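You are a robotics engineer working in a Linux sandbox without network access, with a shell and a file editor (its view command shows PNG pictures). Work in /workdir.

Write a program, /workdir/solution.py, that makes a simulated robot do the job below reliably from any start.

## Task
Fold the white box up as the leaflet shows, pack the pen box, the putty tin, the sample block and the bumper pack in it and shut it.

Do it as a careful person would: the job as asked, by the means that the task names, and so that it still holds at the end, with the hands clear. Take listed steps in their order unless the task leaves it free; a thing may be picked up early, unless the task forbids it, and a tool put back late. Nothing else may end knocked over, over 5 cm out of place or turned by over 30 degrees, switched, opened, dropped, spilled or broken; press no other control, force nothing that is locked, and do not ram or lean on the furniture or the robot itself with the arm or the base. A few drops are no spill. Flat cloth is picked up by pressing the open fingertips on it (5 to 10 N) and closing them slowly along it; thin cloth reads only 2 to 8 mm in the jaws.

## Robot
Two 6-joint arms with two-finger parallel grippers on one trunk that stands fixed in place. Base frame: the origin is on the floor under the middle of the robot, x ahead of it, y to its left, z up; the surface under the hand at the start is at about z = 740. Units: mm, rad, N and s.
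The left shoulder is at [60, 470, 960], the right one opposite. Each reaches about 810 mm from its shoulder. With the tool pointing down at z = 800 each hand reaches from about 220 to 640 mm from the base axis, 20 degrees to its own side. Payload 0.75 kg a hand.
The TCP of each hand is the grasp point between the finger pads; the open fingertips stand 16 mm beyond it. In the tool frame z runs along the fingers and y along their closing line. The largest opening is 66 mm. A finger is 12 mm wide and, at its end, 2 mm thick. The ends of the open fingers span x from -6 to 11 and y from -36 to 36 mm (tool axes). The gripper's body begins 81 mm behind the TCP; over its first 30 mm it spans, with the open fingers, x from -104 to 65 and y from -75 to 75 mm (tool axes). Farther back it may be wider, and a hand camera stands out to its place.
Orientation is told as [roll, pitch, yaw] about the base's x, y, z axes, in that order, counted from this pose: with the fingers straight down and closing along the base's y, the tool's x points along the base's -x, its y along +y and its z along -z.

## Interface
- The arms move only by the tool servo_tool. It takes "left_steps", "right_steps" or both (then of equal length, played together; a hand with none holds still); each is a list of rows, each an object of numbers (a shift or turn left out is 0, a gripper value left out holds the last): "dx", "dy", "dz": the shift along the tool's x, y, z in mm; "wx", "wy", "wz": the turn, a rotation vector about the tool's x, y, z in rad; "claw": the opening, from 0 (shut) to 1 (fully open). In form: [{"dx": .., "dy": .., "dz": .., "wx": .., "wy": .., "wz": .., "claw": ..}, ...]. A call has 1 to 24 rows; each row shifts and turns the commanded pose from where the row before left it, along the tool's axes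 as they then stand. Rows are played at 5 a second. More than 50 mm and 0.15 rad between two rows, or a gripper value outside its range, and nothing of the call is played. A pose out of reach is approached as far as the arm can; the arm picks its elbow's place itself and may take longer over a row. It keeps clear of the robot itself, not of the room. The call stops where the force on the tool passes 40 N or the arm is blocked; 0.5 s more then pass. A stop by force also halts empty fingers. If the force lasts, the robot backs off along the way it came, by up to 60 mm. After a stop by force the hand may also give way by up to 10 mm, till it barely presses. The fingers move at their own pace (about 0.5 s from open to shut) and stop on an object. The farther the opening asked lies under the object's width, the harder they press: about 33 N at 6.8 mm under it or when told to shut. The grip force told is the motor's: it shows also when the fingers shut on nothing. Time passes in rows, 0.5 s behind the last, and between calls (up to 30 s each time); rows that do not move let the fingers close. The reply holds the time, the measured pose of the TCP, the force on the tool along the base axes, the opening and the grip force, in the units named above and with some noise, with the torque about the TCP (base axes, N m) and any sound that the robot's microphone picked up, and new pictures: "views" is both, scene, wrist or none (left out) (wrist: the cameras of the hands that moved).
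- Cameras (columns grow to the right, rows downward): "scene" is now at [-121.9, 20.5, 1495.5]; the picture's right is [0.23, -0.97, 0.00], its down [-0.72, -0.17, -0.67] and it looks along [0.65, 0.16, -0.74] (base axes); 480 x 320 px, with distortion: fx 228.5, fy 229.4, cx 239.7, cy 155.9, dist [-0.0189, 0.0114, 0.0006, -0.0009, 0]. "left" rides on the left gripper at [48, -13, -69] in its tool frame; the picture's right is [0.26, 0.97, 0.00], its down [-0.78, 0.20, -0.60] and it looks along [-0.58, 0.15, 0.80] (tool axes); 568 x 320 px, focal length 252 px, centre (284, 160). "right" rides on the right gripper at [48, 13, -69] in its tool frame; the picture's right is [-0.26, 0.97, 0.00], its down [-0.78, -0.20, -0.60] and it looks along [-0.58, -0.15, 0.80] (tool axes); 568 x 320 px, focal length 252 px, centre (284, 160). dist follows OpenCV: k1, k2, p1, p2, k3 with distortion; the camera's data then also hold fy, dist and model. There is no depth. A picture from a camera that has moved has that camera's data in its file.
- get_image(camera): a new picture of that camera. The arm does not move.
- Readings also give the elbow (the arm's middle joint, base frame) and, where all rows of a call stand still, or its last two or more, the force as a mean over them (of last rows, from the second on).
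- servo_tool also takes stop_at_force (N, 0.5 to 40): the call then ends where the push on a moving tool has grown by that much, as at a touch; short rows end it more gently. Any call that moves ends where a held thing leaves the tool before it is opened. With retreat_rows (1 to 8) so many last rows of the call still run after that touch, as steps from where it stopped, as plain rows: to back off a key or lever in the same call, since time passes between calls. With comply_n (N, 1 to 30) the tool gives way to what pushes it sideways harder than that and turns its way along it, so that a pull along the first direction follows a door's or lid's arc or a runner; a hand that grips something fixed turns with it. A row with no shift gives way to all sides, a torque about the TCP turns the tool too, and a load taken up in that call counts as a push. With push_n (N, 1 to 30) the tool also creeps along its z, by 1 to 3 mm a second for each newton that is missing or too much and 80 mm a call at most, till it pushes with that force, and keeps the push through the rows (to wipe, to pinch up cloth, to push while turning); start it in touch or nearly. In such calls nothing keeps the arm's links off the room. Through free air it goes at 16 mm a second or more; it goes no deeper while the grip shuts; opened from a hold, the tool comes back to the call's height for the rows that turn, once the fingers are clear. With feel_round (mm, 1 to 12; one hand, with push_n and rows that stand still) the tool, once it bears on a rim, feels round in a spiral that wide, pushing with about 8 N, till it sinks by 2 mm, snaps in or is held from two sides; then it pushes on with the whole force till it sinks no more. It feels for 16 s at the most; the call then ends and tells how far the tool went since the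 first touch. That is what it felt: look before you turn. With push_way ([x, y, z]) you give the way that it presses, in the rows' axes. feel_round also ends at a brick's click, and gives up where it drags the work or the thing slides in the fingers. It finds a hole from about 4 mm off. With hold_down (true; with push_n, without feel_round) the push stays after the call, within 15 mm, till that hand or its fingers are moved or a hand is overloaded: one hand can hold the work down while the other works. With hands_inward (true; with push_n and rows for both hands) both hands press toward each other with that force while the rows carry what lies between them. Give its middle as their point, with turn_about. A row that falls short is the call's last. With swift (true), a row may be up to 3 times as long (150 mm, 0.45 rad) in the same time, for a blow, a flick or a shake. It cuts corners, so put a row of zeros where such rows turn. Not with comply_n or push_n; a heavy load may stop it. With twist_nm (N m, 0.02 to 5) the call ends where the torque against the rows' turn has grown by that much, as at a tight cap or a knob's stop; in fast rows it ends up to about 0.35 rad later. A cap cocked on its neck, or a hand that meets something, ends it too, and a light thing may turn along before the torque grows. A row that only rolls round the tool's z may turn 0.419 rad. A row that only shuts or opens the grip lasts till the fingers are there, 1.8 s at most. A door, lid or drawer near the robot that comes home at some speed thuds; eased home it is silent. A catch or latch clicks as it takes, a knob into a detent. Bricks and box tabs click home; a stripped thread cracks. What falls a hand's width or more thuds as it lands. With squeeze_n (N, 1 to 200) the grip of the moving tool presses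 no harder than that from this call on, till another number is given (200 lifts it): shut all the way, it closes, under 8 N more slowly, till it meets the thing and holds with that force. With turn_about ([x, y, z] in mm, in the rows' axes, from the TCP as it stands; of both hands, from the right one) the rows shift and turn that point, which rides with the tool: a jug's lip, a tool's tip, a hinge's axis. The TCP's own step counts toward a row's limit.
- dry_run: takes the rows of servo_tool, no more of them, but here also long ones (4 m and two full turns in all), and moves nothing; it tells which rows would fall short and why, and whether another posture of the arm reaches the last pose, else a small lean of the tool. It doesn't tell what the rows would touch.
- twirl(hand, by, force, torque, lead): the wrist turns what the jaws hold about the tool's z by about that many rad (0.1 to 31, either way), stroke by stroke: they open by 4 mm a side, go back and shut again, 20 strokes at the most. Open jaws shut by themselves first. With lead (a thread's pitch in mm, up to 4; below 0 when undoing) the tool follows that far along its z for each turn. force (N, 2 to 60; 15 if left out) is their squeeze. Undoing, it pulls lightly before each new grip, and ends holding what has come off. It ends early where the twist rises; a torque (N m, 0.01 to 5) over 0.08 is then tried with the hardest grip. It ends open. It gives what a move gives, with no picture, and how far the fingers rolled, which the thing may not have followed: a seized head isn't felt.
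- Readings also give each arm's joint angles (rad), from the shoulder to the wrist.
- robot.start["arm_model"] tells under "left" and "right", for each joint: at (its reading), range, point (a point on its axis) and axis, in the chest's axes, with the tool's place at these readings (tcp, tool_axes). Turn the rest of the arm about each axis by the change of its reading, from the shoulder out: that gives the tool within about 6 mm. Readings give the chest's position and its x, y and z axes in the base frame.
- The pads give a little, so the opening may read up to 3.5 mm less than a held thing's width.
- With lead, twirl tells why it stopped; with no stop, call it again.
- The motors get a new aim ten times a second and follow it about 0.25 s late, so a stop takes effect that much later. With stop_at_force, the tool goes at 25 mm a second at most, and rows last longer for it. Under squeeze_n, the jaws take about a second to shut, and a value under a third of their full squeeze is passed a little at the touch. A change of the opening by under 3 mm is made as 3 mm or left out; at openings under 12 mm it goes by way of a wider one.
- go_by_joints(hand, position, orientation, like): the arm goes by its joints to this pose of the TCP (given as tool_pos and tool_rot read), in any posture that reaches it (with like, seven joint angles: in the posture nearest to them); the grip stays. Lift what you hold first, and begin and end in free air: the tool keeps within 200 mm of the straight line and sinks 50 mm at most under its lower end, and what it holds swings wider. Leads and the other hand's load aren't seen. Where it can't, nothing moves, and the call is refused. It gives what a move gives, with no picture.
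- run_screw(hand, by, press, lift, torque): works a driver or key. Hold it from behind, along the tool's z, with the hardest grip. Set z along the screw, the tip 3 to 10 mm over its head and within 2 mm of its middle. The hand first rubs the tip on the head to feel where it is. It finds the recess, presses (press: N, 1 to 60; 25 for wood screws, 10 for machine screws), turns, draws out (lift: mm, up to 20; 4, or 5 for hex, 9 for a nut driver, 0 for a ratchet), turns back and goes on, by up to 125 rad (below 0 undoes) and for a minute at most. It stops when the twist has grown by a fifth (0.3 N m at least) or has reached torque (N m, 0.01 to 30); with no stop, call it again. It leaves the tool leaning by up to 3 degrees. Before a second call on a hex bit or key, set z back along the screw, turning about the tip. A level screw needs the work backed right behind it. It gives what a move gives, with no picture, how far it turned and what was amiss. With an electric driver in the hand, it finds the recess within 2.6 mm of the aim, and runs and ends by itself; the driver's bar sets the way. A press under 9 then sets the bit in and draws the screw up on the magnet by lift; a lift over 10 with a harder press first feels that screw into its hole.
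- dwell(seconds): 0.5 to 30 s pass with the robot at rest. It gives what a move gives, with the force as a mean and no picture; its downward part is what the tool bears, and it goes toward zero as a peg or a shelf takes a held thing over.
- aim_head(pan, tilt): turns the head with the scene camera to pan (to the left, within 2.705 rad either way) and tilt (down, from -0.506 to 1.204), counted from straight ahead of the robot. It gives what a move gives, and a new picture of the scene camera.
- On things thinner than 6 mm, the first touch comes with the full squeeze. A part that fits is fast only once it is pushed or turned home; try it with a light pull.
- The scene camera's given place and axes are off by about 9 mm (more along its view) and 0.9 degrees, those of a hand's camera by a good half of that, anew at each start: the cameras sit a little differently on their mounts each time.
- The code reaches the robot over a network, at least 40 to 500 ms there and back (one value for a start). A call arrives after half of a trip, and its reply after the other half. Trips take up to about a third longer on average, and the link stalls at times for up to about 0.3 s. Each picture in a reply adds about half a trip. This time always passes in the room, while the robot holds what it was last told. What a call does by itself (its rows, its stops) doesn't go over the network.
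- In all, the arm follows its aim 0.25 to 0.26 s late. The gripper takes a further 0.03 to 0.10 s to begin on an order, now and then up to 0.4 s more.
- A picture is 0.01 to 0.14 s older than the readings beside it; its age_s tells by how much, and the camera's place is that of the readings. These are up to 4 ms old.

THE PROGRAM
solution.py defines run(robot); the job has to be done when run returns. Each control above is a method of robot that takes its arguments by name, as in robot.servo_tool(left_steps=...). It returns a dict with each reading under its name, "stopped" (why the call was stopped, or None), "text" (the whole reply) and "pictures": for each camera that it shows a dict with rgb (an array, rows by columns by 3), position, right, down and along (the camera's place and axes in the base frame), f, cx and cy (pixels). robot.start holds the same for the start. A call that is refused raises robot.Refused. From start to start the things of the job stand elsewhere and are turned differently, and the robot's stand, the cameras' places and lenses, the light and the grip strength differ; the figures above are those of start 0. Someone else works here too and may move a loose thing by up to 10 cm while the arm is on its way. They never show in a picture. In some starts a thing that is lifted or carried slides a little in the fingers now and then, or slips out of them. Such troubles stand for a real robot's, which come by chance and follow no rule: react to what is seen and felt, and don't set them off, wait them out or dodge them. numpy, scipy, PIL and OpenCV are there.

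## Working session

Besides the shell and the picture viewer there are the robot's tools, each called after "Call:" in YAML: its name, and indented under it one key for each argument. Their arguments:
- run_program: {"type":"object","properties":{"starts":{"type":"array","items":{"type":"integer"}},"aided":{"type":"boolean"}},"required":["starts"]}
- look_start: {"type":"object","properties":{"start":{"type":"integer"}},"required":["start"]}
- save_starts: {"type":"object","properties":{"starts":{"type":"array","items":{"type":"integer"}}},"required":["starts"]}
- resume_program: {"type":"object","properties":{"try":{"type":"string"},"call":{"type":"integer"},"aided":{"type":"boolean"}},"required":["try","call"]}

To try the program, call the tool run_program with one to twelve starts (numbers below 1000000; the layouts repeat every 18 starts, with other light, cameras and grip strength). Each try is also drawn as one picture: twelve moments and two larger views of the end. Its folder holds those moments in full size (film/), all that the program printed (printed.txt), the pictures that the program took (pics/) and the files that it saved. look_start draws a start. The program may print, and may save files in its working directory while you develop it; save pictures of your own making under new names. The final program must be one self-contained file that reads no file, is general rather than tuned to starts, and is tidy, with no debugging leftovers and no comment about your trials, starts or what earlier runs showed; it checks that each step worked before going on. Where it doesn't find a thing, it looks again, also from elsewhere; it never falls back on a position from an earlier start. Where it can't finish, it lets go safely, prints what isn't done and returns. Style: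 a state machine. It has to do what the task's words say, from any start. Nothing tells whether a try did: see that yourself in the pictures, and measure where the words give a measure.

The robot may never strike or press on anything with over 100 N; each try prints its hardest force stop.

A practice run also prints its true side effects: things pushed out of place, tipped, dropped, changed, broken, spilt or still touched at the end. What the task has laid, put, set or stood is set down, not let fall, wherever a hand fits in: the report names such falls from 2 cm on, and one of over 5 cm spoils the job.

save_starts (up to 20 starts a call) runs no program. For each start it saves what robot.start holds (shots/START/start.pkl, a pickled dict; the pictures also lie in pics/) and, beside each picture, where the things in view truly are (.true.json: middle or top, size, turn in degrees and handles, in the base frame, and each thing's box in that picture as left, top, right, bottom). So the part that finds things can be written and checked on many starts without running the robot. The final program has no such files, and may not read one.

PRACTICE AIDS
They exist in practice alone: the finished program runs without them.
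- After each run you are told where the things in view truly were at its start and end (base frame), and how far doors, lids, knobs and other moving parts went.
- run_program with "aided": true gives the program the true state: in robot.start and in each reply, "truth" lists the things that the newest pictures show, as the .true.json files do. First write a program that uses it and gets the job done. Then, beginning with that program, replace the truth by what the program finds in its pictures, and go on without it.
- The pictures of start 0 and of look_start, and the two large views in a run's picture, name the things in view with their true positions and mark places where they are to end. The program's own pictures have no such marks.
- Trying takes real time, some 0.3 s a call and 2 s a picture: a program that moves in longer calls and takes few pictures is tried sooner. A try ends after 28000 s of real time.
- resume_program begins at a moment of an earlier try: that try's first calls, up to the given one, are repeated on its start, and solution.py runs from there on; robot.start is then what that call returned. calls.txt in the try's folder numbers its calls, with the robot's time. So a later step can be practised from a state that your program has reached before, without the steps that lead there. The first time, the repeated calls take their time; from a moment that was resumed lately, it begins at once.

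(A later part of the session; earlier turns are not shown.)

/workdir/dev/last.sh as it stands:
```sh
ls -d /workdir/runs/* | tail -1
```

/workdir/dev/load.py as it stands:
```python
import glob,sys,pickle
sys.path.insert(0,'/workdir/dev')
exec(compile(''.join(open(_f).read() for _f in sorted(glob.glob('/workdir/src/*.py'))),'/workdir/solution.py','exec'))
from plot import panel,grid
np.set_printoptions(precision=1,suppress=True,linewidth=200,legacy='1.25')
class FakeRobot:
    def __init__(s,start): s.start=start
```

```bash
cd /workdir; cat $(dev/last.sh)/log.txt | cut -c1-190; cd dev; python3 show.py - 2 1
```

```text
156 R9 [ 0.7 -195.4 68.8] e[ 0.7 -0.2 0. ] F[ 4 2 -2] o50.5 g0   [420 -43 741 y2 t0] s-=64 s+=66 fe-=71 fe+=74 front=15 rim=5 inner=58
157 R4 [ -0.2 -196. 38. ] e[-0.2 -0.9 -0.7] F[0 1 2] o50.5 g0   
158 R3 [ -0.8 -145.7 56.7] e[-0.9 -1.5 -1.3] F[ 0 -2 -3] o50.3 g0   [420 -43 741 y2 t0] s-=64 s+=66 fe-=71 fe+=74 front=24 rim=7 inner=66
    25 12 64 [0.1 0.1 0.5]
159 R2 [ 1. -127.4 66.6] e[ 0.8 -2.3 -0.4] F[-3 -4 2] o50.2 g0   [420 -43 741 y2 t0] s-=64 s+=66 fe-=71 fe+=74 front=30 rim=9 inner=78
    40 14 66 [ 0.6 -0.2  0.8]
160 R2 [ -1. -105.2 72.6] e[-1. 1.5 0.5] F[-3 -3 1] o50.6 g0   [420 -43 741 y2 t0] s-=64 s+=66 fe-=71 fe+=74 front=18 rim=6 inner=61
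    55 14 66 [ 1.2 -0.3  0.6]
161 R2 [ 1.2 -88.4 72.4] e[ 1. -0.6 0.6] F[-4 -3 0] o50.8 g1   [420 -43 741 y2 t0] s-=64 s+=66 fe-=71 fe+=74 front=21 rim=8 inner=72
    70 14 66 [ 1.1 -0.7  0.2]
162 R2 [ -1.2 -71. 66.6] e[-1.1 2.7 0.8] F[-2 -3 0] o50.5 g0   [420 -43 741 y2 t0] s-=64 s+=66 fe-=71 fe+=74 front=15 rim=5 inner=58
    80 18 68 [ 1.2 -0.6 -0.1]
163 R1 [ 0.1 -66. 57.9] e[0.2 0.4 0.1] F[-3 -3 2] o50.5 g0   
    85 25 70 [ 0.7 -0.6 -0.3]
165 R1 [ -0.2 -63.5 50.2] e[-0.2 0.3 0.1] F[-3 -3 1] o50.5 g0   
    87 35 70 [ 0.4 -0.4 -0.1]
166 R1 [ 1.2 -63.1 43.5] e[1.2 0.3 0.5] F[-3 -3 1] o47.5 g0   
    88 45 70 [ 0.4 -0.5 -0.2]
167 R1 [ 0. -64.3 37.2] e[-0. 0.7 0.5] F[1 1 1] o43.4 g0   
    88 55 70 [ 0.1  0.  -0.1]
169 R1 [ -1. -66.7 30.4] e[-1. 1. -0.4] F[1 1 1] o39.5 g0   
    88 65 70 [-0.   0.  -0.3]
170 R1 [ 0.2 -72. 24.9] e[0.1 0.3 0.2] F[1 1 2] o35.5 g0   
    88 75 72 [-0.2 -0.1 -0. ]
171 R1 [ -0.3 -79. 19. ] e[-0.3 -1.5 -1.1] F[-1 1 2] o27.5 g0   
    88 82 76 [-0.3  0.  -0. ]
==== MARK over call 173 t 387.8
174 R1 [ -2.5 -76.7 11. ] e[-2.5 -1.7 -3.9] F[-3 -3 1] o19.4 g0   
175 R1 [ -2.4 -79.1 11.2] e[-2.4 -1.1 -3.7] F[ 3 3 -2] o13.4 g0   
176 R1 [ -1.4 -81.3 11.8] e[-1.5 -1.3 -3.1] F[ 3 3 -3] o10.6 g0   
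177 R1 [ -1.4 -81.1 12.4] e[-1.3 -1.1 -2.6] F[ 4 4 -1] o7.0 g0   
178 R1 [ -3.3 -83.1 11.9] e[-3.3 -3.1 -2.9] F[ 2 1 -2] o0.0 g19   
179 R1 [ -2.7 -83.9 11.9] e[-2.7 -3.9 -2.9] F[ 0 1 -1] o0.0 g19   
==== MARK squeezed call 182 t 398.1
183 R3 [ 0.6 -80.5 15.4] e[ 0.6 -0.5 0.4] F[ 0 0 -2] o30.0 g0   
184 R3 [ 0.3 -81. 74.1] e[ 0.2 -1. -0.9] F[ 0 0 -2] o30.0 g0   
==== MARK rolled call 187 t 403.5
```

View /workdir/pics/a.png

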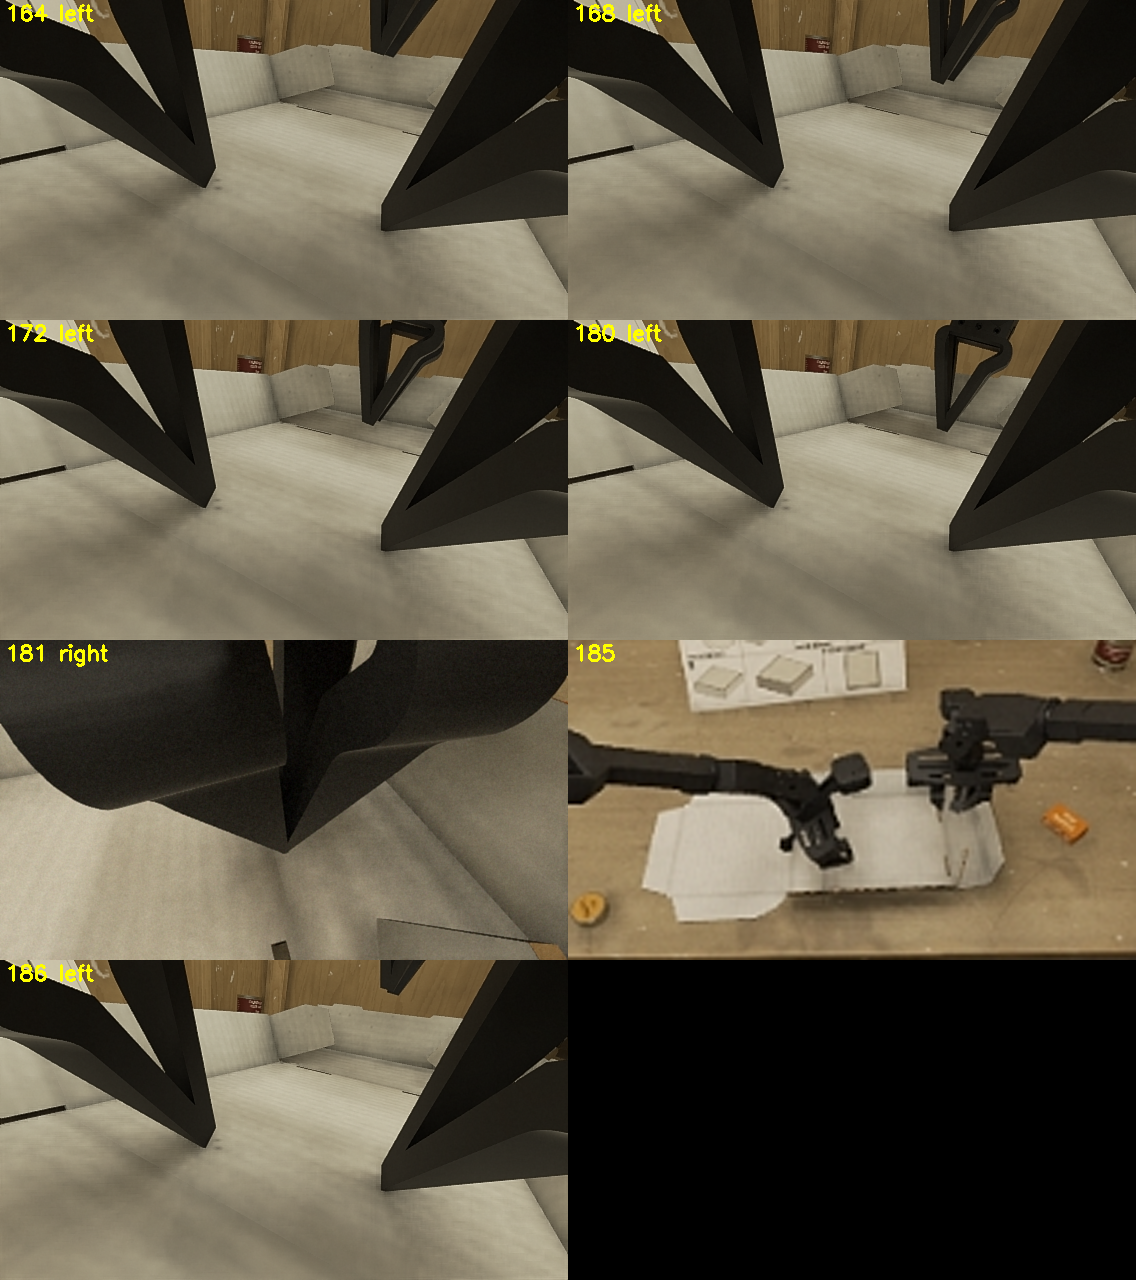

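```bash
cd /workdir && ls && ls runs | tail -20 && wc -l src/* dev/*.py
```

```text
dev
pics
runs
shots
solution.py
src
start0
034_start3
035_start3
036_start3
037_start3
038_start3
039_start3
040_start3
041_start3
042_start3
043_start3
044_start3
045_start3
046_start3
047_start3
048_start3
049_start3
050_start3
051_start3
052_start3
053_start3
  174 src/10_geometry.py
  190 src/20_rig.py
  111 src/30_box.py
  200 src/40_vision.py
  145 src/50_planning.py
   49 src/60_job.py
  130 src/65_folds.py
    9 dev/build.py
   17 dev/e.py
   52 dev/fit0.py
   73 dev/fit1.py
   39 dev/fit2.py
   32 dev/fit3.py
   50 dev/fit4.py
   27 dev/fitk.py
   21 dev/fitk2.py
   23 dev/fitk3.py
   89 dev/harness.py
   13 dev/kin_check.py
   49 dev/lib0.py
   37 dev/lib1.py
   68 dev/lib2.py
    7 dev/load.py
   25 dev/plot.py
    4 dev/rec.py
   20 dev/show.py
   15 dev/t1.py
   19 dev/t2.py
   22 dev/t3.py
   18 dev/t4.py
   21 dev/t5.py
    9 dev/tops.py
 1758 total
```

```bash
cd /workdir && cat src/10_geometry.py src/20_rig.py src/30_box.py
```

```text
"""Fold the white box, pack the four things in it and shut it."""
import contextlib
import itertools

import cv2
import numpy as np
from scipy.spatial.transform import Rotation

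# ---------------------------------------------------------------- geometry

TABLE = 740.0
UP = np.array([0.0, 0.0, 1.0])
DOWNWARD = np.diag([-1.0, 1.0, -1.0])
rad, deg, norm = np.radians, np.degrees, np.linalg.norm


class Trouble(Exception):
    """A step could not be done."""


class Stopped(Trouble):
    """The robot ended a move early."""


def vec(*values):
    return np.array(values, float)


def unit(v):
    v = np.asarray(v, float)
    return v / (norm(v, axis=-1, keepdims=True) + 1e-12)


def wrap(angle):
    return (angle + np.pi) % (2 * np.pi) - np.pi


def rot_y(angle):
    c, s = np.cos(angle), np.sin(angle)
    return np.array([[c, 0, s], [0, 1, 0], [-s, 0, c]])


def rot_z(angle):
    c, s = np.cos(angle), np.sin(angle)
    return np.array([[c, -s, 0], [s, c, 0], [0, 0, 1]])


def turn(w):
    """The rotation matrix of a rotation vector."""
    angle = np.sqrt(w[0] ** 2 + w[1] ** 2 + w[2] ** 2) + 1e-12
    k = np.array([[0, -w[2], w[1]], [w[2], 0, -w[0]], [-w[1], w[0], 0]]) / angle
    return np.eye(3) + np.sin(angle) * k + (1 - np.cos(angle)) * k @ k


def rotvec(matrix):
    return Rotation.from_matrix(matrix).as_rotvec()


def frame(z, y):
    """Axes with this z, and a y as near to the given one as it can be."""
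    z = unit(z)
    y = unit(y - z * np.dot(y, z))
    return np.column_stack([np.cross(y, z), y, z])


class Pose:
    """A rigid motion: calling it moves points, @ chains two."""

    def __init__(self, p=(0, 0, 0), R=np.eye(3)):
        self.p, self.R = np.asarray(p, float), R

    def __call__(self, points):
        return np.asarray(points, float) @ self.R.T + self.p

    def __matmul__(self, other):
        return Pose(self.R @ other.p + self.p, self.R @ other.R)

    def back(self, points):
        return (np.asarray(points, float) - self.p) @ self.R

    def inverse(self):
        return Pose(-self.p @ self.R, self.R.T)

    def shifted(self, by):
        return Pose(self.p + by, self.R)

    def toward(self, other, part):
        return Pose(self.p + part * (other.p - self.p), self.R @ turn(part * rotvec(self.R.T @ other.R)))


def about(pivot, w):
    """The turn by the rotation vector w about a point."""
    R = turn(w)
    return Pose(pivot - R @ pivot, R)


# ---------------------------------------------------------------- the arms' build

SIDE = {"left": 1.0, "right": -1.0}
SHOULDER = {hand: vec(60, 470 * side, 960) for hand, side in SIDE.items()}
UPPER_ARM, FOREARM, HAND = vec(59.5, 0, 300), 300.05, 199.75
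JOINT_LOW = vec(-3.0, -1.78, 0.33, -3.0, -1.79, -2.97)
JOINT_HIGH = vec(3.0, 1.20, 3.05, 3.0, 2.15, 2.97)
JAW = 66.0


def links(hand, q):
    """The elbow, the wrist and the tool's pose at these joint angles."""
    s = -SIDE[hand]
    R = rot_z(s * q[0]) @ rot_y(q[1])
    elbow = SHOULDER[hand] + R @ UPPER_ARM
    R = R @ rot_y(q[2])
    wrist = elbow + R[:, 2] * FOREARM
    R = R @ rot_z(s * q[3]) @ rot_y(q[4]) @ rot_z(s * q[5])
    return elbow, wrist, Pose(wrist + R[:, 2] * HAND, R)


def forward(hand, q):
    return links(hand, q)[2]


def postures(hand, pose):
    """The joint angles, wrist bent down and wrist bent up, that give a pose; none if it is too far."""
    s = -SIDE[hand]
    wrist = pose.p - pose.R[:, 2] * HAND - SHOULDER[hand]
    upper, kink = norm(UPPER_ARM), np.arctan2(UPPER_ARM[0], UPPER_ARM[2])
    cosine = (wrist @ wrist - upper ** 2 - FOREARM ** 2) / (2 * upper * FOREARM)
    if abs(cosine) > 1:
        return []
    bend, waist = np.arccos(cosine), np.arctan2(wrist[1], wrist[0])
    lean = (np.arctan2(np.hypot(wrist[0], wrist[1]), wrist[2]) - kink
            - np.arctan2(FOREARM * np.sin(bend), upper + FOREARM * cosine))
    M = (rot_z(waist) @ rot_y(lean + bend + kink)).T @ pose.R
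    return [vec(s * waist, lean, bend + kink, s * np.arctan2(k * M[1, 2], k * M[0, 2]),
                k * np.arccos(np.clip(M[2, 2], -1, 1)), s * np.arctan2(k * M[2, 1], -k * M[2, 0])) for k in (1, -1)]


def nearest_posture(hand, pose, near):
    found = postures(hand, pose)
    return min(found, key=lambda q: abs(wrap(q - near)).sum()) if found else None


def in_range(q):
    return q is not None and bool((q > JOINT_LOW).all() and (q < JOINT_HIGH).all())


def gravity_load(q):
    """The torque of the arm's weight on each joint, in N m."""
    slope = q[1] + q[2]
    elbow = 3.44 * np.sin(slope) + 0.68 * (np.sin(slope) * np.cos(q[4]) + np.cos(slope) * np.sin(q[4]) * np.cos(q[3]))
    return vec(0, 6.1 * np.sin(q[1] + 0.166) + elbow, elbow, -0.68 * np.sin(slope) * np.sin(q[4]) * np.sin(q[3]),
               0.68 * (np.cos(slope) * np.sin(q[4]) + np.sin(slope) * np.cos(q[4]) * np.cos(q[3])), 0)


def levers(hand, q):
    """For each joint, how far the fingertips go as it turns, in metres a radian."""
    tips = np.array([forward(hand, q + step)(fingertip()) for step in np.eye(7, 6) * 1e-4])
    return (tips[:6] - tips[6]) * 10


def fingertip(opening=0.0, side=0.0):
    """The middle of a finger's end in the tool's frame."""
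    return vec(3.8, side * opening / 2, 15.9)


def low_corner(R, opening=0.0, side=0.0):
    """The corner of a finger's end that is lowest when the tool has these axes."""
    across = np.clip(side - 2 * np.clip(10 * R[2, 1], -1, 1), side - 1, side + 1) if side else -np.clip(20 * R[2, 1], -2, 2)
    return fingertip(opening, side) + vec(-5 * np.clip(10 * R[2, 0], -1, 1), 1.3 * across, 0)


def tip_at(point, R, tip=fingertip()):
    """The tool's pose that puts a point of the hand at a place."""
    return Pose(point - R @ tip, R)


# ---------------------------------------------------------------- moving the arms

JOINT_PLAY = vec(4.6, 4.7, 7.8, 2.7, 1.8, 5.2) / 1000
PLAY_BY_LOAD = vec(0, 1.16, 0, 0, 0, 0) / 1000
JOINT_DROOP = vec(0, 2.9, 2.86, 13, 10, 0) / 1000
JOINT_STIFFNESS = vec(72, 275, 215, 72, 100, 22)


def rows_for(change):
    """How many rows a change of push needs: the arms are soft, so the command has far to go."""
    return int(norm(change * (1, 1, 0.4)) / 4) + 1


class Arm:
    """One arm: where it is wanted, what it was told, and how its readings differ from the truth."""

    def __init__(self, rig, name):
        self.rig, self.name = rig, name
        self.errors = np.zeros(14)    # six joint offsets, two sags, the camera's shift and turn on its mount
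        self.claw = self.opening() / JAW
        self.forget(self.read_pose())

    def forget(self, told):
        """Begin anew from where the arm stands."""
        self.told = told
        self.q = self.drive = self.joints()
        self.lead = np.zeros(6)       # which way each joint last went
        self.trim = np.zeros(6)
        self.push = np.zeros(3)       # the force that the fingertips are to press with

    def read_pose(self):
        reply = self.rig.reply
        R = Rotation.from_euler("xyz", reply[self.name + "_tool_rot"]).as_matrix() @ DOWNWARD
        return Pose(reply[self.name + "_tool_pos"], R)

    def read_joints(self):
        return np.delete(self.rig.reply[self.name + "_joint angles"], 2)

    def opening(self):
        return self.rig.reply[self.name + "_opening"]

    def force(self):
        return np.array(self.rig.reply[self.name + "_ft_force"])

    def offsets(self, q, errors=None):
        errors = self.errors if errors is None else errors
        return errors[:6] + vec(0, errors[6] / 10, errors[7] / 4, 0, 0, 0) * gravity_load(q)

    def joints(self):
        q = self.read_joints()
        return q + self.offsets(q)

    def pose(self):
        """Where the tool is."""
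        return forward(self.name, self.joints())

    def aim(self):
        """Where the tool is wanted."""
        return forward(self.name, self.q)

    def lag(self):
        """How far the fingertips are short of where they are wanted."""
        return self.aim()(fingertip()) - self.pose()(fingertip())

    def stiffness(self):
        """The force at the fingertips for each millimetre that they are held back."""
        lever = levers(self.name, self.q)
        return np.linalg.inv(1000 * lever.T @ (lever / JOINT_STIFFNESS[:, None]))

    def row_to(self, q):
        """The row that takes the arm to these true joint angles, with friction and droop made up for."""
        load = gravity_load(q)
        drive = q + levers(self.name, q) @ self.push / JOINT_STIFFNESS if self.push.any() else q
        self.lead = np.clip(self.lead + (drive - self.drive) / 0.001, -1, 1)
        self.q, self.drive = q, drive
        step = self.told.inverse() @ forward(self.name, drive - self.offsets(q) - JOINT_DROOP * load + self.trim
                                             + (JOINT_PLAY + PLAY_BY_LOAD * abs(load)) * self.lead)
        shift, w = step.p.round(1), rotvec(step.R).round(3)
        self.told = self.told @ Pose(shift, turn(w))
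        return dict(zip(("dx", "dy", "dz", "wx", "wy", "wz"), map(float, [*shift, *w])))

    def through(self, poses, step=25.0, start=None):
        """Joint angles along straight lines through these poses, or None where that is out of reach."""
        q = self.q if start is None else start
        here, path = forward(self.name, q), []
        for pose in poses:
            count = int(max(norm(pose.p - here.p), 250 * norm(rotvec(here.R.T @ pose.R))) / step) + 1
            for i in range(1, count + 1):
                before, q = q, nearest_posture(self.name, here.toward(pose, i / count), q)
                if not in_range(q) or abs(q - before).max() > 0.7:
                    return None
                path.append(q)
            here = pose
        return path

    def swing(self, goal, start=None):
        """Joint angles on the direct way to a posture."""
        start = self.q if start is None else start
        marks = [forward(self.name, q) for q in np.linspace(start, goal, 9)]
        longest = max(max(norm(a.p - b.p) / 32, norm(rotvec(a.R.T @ b.R)) / 0.11) for a, b in zip(marks, marks[1:]))
        return list(np.linspace(start, goal, int(max(8 * longest, abs(goal - start).max() / 0.2)) + 2)[1:])


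class Rig:
    """The robot with its two arms and its newest readings."""

    def __init__(self, robot):
        self.robot, self.reply = robot, robot.start
        self.arms = {name: Arm(self, name) for name in SIDE}

    def call(self, control, **arguments):
        reply = getattr(self.robot, control)(**arguments)
        if "time" in reply:
            self.reply = reply
        return reply

    def anchor(self, arm, pose):
        """Go to an absolute pose in free air, so that the commanded pose is known exactly."""
        self.call("go_by_joints", hand=arm.name, position=pose.p.tolist(),
                  orientation=Rotation.from_matrix(pose.R @ DOWNWARD).as_euler("xyz").tolist(),
                  like=list(self.reply[arm.name + "_joint angles"]))
        arm.forget(pose)

    def play(self, paths, claws=None, pushes=None, **how):
        """Play joint paths of one arm or both. An opening or a push is one value to go to, or one for each row."""
        tracks = {}
        for arm, path in paths.items():
            claw, push = (claws or {}).get(arm), (pushes or {}).get(arm)
            push = arm.push if push is None else np.array(push, float)
            if push.ndim == 1:
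                push = np.linspace(arm.push, push, max(len(path), rows_for(push - arm.push)) + 1)[1:]
            tracks[arm] = (path, push, [None] if claw is None else np.atleast_1d(claw))
        count = max(len(track) for three in tracks.values() for track in three)
        for first in range(0, count, 24):
            steps = {arm.name + "_steps": [] for arm in tracks}
            for arm, i in itertools.product(tracks, range(first, min(first + 24, count))):
                q, arm.push, claw = (track[min(i, len(track) - 1)] for track in tracks[arm])
                row = arm.row_to(q)
                if claw is not None:
                    arm.claw = row["claw"] = float(claw)
                steps[arm.name + "_steps"].append(row)
            stopped = self.call("servo_tool", **steps, **how)["stopped"]
            if stopped:
                for arm in tracks:
                    arm.forget(arm.read_pose())
                raise Stopped(stopped)

    def move(self, arm, *poses, step=25.0, claw=None, push=None, **how):
        path = arm.through(poses, step)
        if path is None:
            raise Trouble(f"the {arm.name} hand can't reach")
        self.play({arm: path or [arm.q]}, {arm: claw}, {arm: push}, **how)

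    def follow(self, arm, poses, pushes, step=8.0, holder=None):
        """Move through poses with a push for each, while a hand that holds the work pushes back."""
        path, forces = [arm.q], [arm.push]
        for pose, push in zip(poses, pushes):
            leg = arm.through([pose], step, path[-1])
            if leg is None:
                raise Trouble(f"the {arm.name} hand can't reach")
            leg += [leg[-1]] * (rows_for(push - forces[-1]) - len(leg))
            path += leg
            forces += list(np.linspace(forces[-1], push, len(leg) + 1)[1:])
        paths, pushes = {arm: path[1:]}, {arm: forces[1:]}
        if holder:
            paths[holder], pushes[holder] = [holder.q], [holder.push * UP - force * (0.55, 0.55, 0) for force in forces[1:]]
        self.play(paths, pushes=pushes)

    def step(self, arm, pose, claw=None, most=12.0):
        """Go on to a pose against a load, pushing the harder the more the last step fell short."""
        push = arm.push + 0.6 * arm.stiffness() @ arm.lag()
        self.move(arm, pose, step=12, claw=claw, push=push * min(1, most / (norm(push) + 1e-9)))

    def shift(self, arm, by, **how):
        self.move(arm, arm.aim().shifted(by), **how)

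    def settle(self, *arms, within=1.2):
        """In free air, trim the commands till the tools are where they are wanted."""
        for _ in range(3):
            off = [arm for arm in arms if norm(arm.pose().p - arm.aim().p) > within]
            if not off:
                return
            for arm in off:
                miss = arm.q - arm.joints()
                miss[abs(miss) < 0.0012] = 0
                arm.trim += 0.9 * miss
                arm.lead = np.clip(arm.lead + miss / 0.0015, -1, 1)
            self.play({arm: [arm.q] for arm in off})


# ---------------------------------------------------------------- the box

CARD = 741.2


def mirrored(half):
    return half + [(-x, y) for x, y in half[::-1]]


def box_panels():
    """Each panel's parent, crease point, crease axis and outline on the flat blank (y toward the lid)."""
    panels = {
        "base": (None, (0, 0), (1, 0), mirrored([(91.5, -96.5), (91.5, 96.5)])),
        "front": ("base", (0, -96.5), (-1, 0), mirrored([(93.8, -145.6), (93.8, -96.5)])),
        "rim": ("front", (0, -145.6), (-1, 0), mirrored([(89.3, -152.3), (89.3, -145.6)])),
        "inner": ("rim", (0, -152.3), (-1, 0), mirrored([(86.8, -197.6), (89.3, -152.3)])),
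        "back": ("base", (0, 96.5), (1, 0), mirrored([(90.7, 96.5), (90.7, 145.8)])),
        "lid": ("back", (0, 145.8), (1, 0), mirrored([(87.3, 145.8), (87.3, 328.4)])),
        "flap": ("lid", (0, 328.4), (1, 0), mirrored([(82.2, 328.4), (71, 369)])),
    }
    for s, mark in ((1, "+"), (-1, "-")):
        def sided(points):
            return [(s * x, y) for x, y in points[::s]]
        panels["side" + mark] = ("base", (s * 91.5, 0), (0, -s),
                                 sided([(91.5, -93), (141, -93), (141, 93), (91.5, 93)]))
        panels["front ear" + mark] = ("side" + mark, (s * 117, -93), (-1, 0),
                                      sided([(95.3, -93), (95.3, -151.5), (129, -151.5), (139, -132), (139, -93)]))
        panels["back ear" + mark] = ("side" + mark, (s * 117, 93), (1, 0),
                                     sided([(93.5, 93), (139, 93), (138.5, 128.3), (127.8, 148.4), (93.5, 148.4)]))
        panels["wing" + mark] = ("lid", (s * 87.5, 237), (0, -s),
                                 sided([(87.5, 150.8), (97, 154), (107, 163), (117, 177), (126.6, 196.4),
                                        (126.5, 305.7), (87.5, 321)]))
    return {name: (parent, vec(*pivot, 0), vec(*axis, 0), np.array([(x, y, 0.0) for x, y in outline]))
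            for name, (parent, pivot, axis, outline) in panels.items()}


PANELS = box_panels()
CREASES = [name for name in PANELS if name != "base"]


class Box:
    """Where the box lies on the table, and each crease's angle in degrees."""

    def __init__(self, x, y, yaw, angles=None):
        self.place = vec(x, y, yaw)
        self.angles = dict.fromkeys(CREASES, 0.0)
        self.angles.update(angles or {})

    def pose(self):
        return Pose((*self.place[:2], CARD), rot_z(self.place[2]))

    def folded(self, angles):
        return Box(*self.place, {**self.angles, **angles})

    def frames(self):
        """For each panel, the motion that takes the flat blank's points to where they are."""
        frames = {"base": self.pose()}
        for name in CREASES:
            parent, pivot, axis, _ = PANELS[name]
            frames[name] = frames[parent] @ about(pivot, axis * rad(self.angles[name]))
        return frames

    def crease(self, name):
        """Axes on a panel's crease: x toward its parent, y along the crease, z off the parent's inner face."""
        parent, pivot, axis, _ = PANELS[name]
        return self.frames()[parent] @ Pose(pivot, frame(UP, axis))


def inside_by(outline, points):
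    """How far points lie within a convex outline that runs anticlockwise; negative outside."""
    along = unit(np.roll(outline, -1, 0) - outline)[:, :2]
    inward = along[:, ::-1] * (-1, 1)
    return (points[..., :2] @ inward.T - (outline[:, :2] * inward).sum(1)).min(-1)


def cut_edges():
    """Points along the blank's cut edges: panel, place, direction, and the free width beside each."""
    runs = []
    for name, (_, _, _, outline) in PANELS.items():
        runs += [(name, a, b, None) for a, b in zip(outline, np.roll(outline, -1, 0))]
    for x in (-69, 32.5):
        runs += [("base", vec(x, -86, 0), vec(x + 36.5, -86, 0), 4.5),
                 ("base", vec(x + 36.5, -90.5, 0), vec(x, -90.5, 0), 4.5)]
    found = []
    for name, a, b, gap in runs:
        along = unit(b - a)
        count = max(1, round(norm(b - a) / 5))
        for i in range(count):
            point = a + (b - a) * (i + 0.5) / count
            if point[1] < -197 and 34 < abs(point[0]) < 68:
                point[1] = -200.4
            beside = point + np.outer(np.arange(0.7, 30), np.cross(along, UP))
            covered = np.any([inside_by(panel[3], beside) > -0.2 for panel in PANELS.values()], 0)
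            free = gap or (float(covered.argmax()) if covered.any() else 99.0)
            if free > 0:
                found.append((name, point, along, free))
    return [np.array(column) for column in zip(*found)]


EDGE_PANEL, EDGE_POINT, EDGE_ALONG, EDGE_FREE = cut_edges()
EDGES_OF = {name: np.flatnonzero(EDGE_PANEL == name) for name in PANELS}


def placed(frames, flat=EDGE_POINT):
    """Where points that belong to the cut edges are."""
    points = np.empty_like(flat)
    for name, rows in EDGES_OF.items():
        points[rows] = frames[name](flat[rows])
    return points
```

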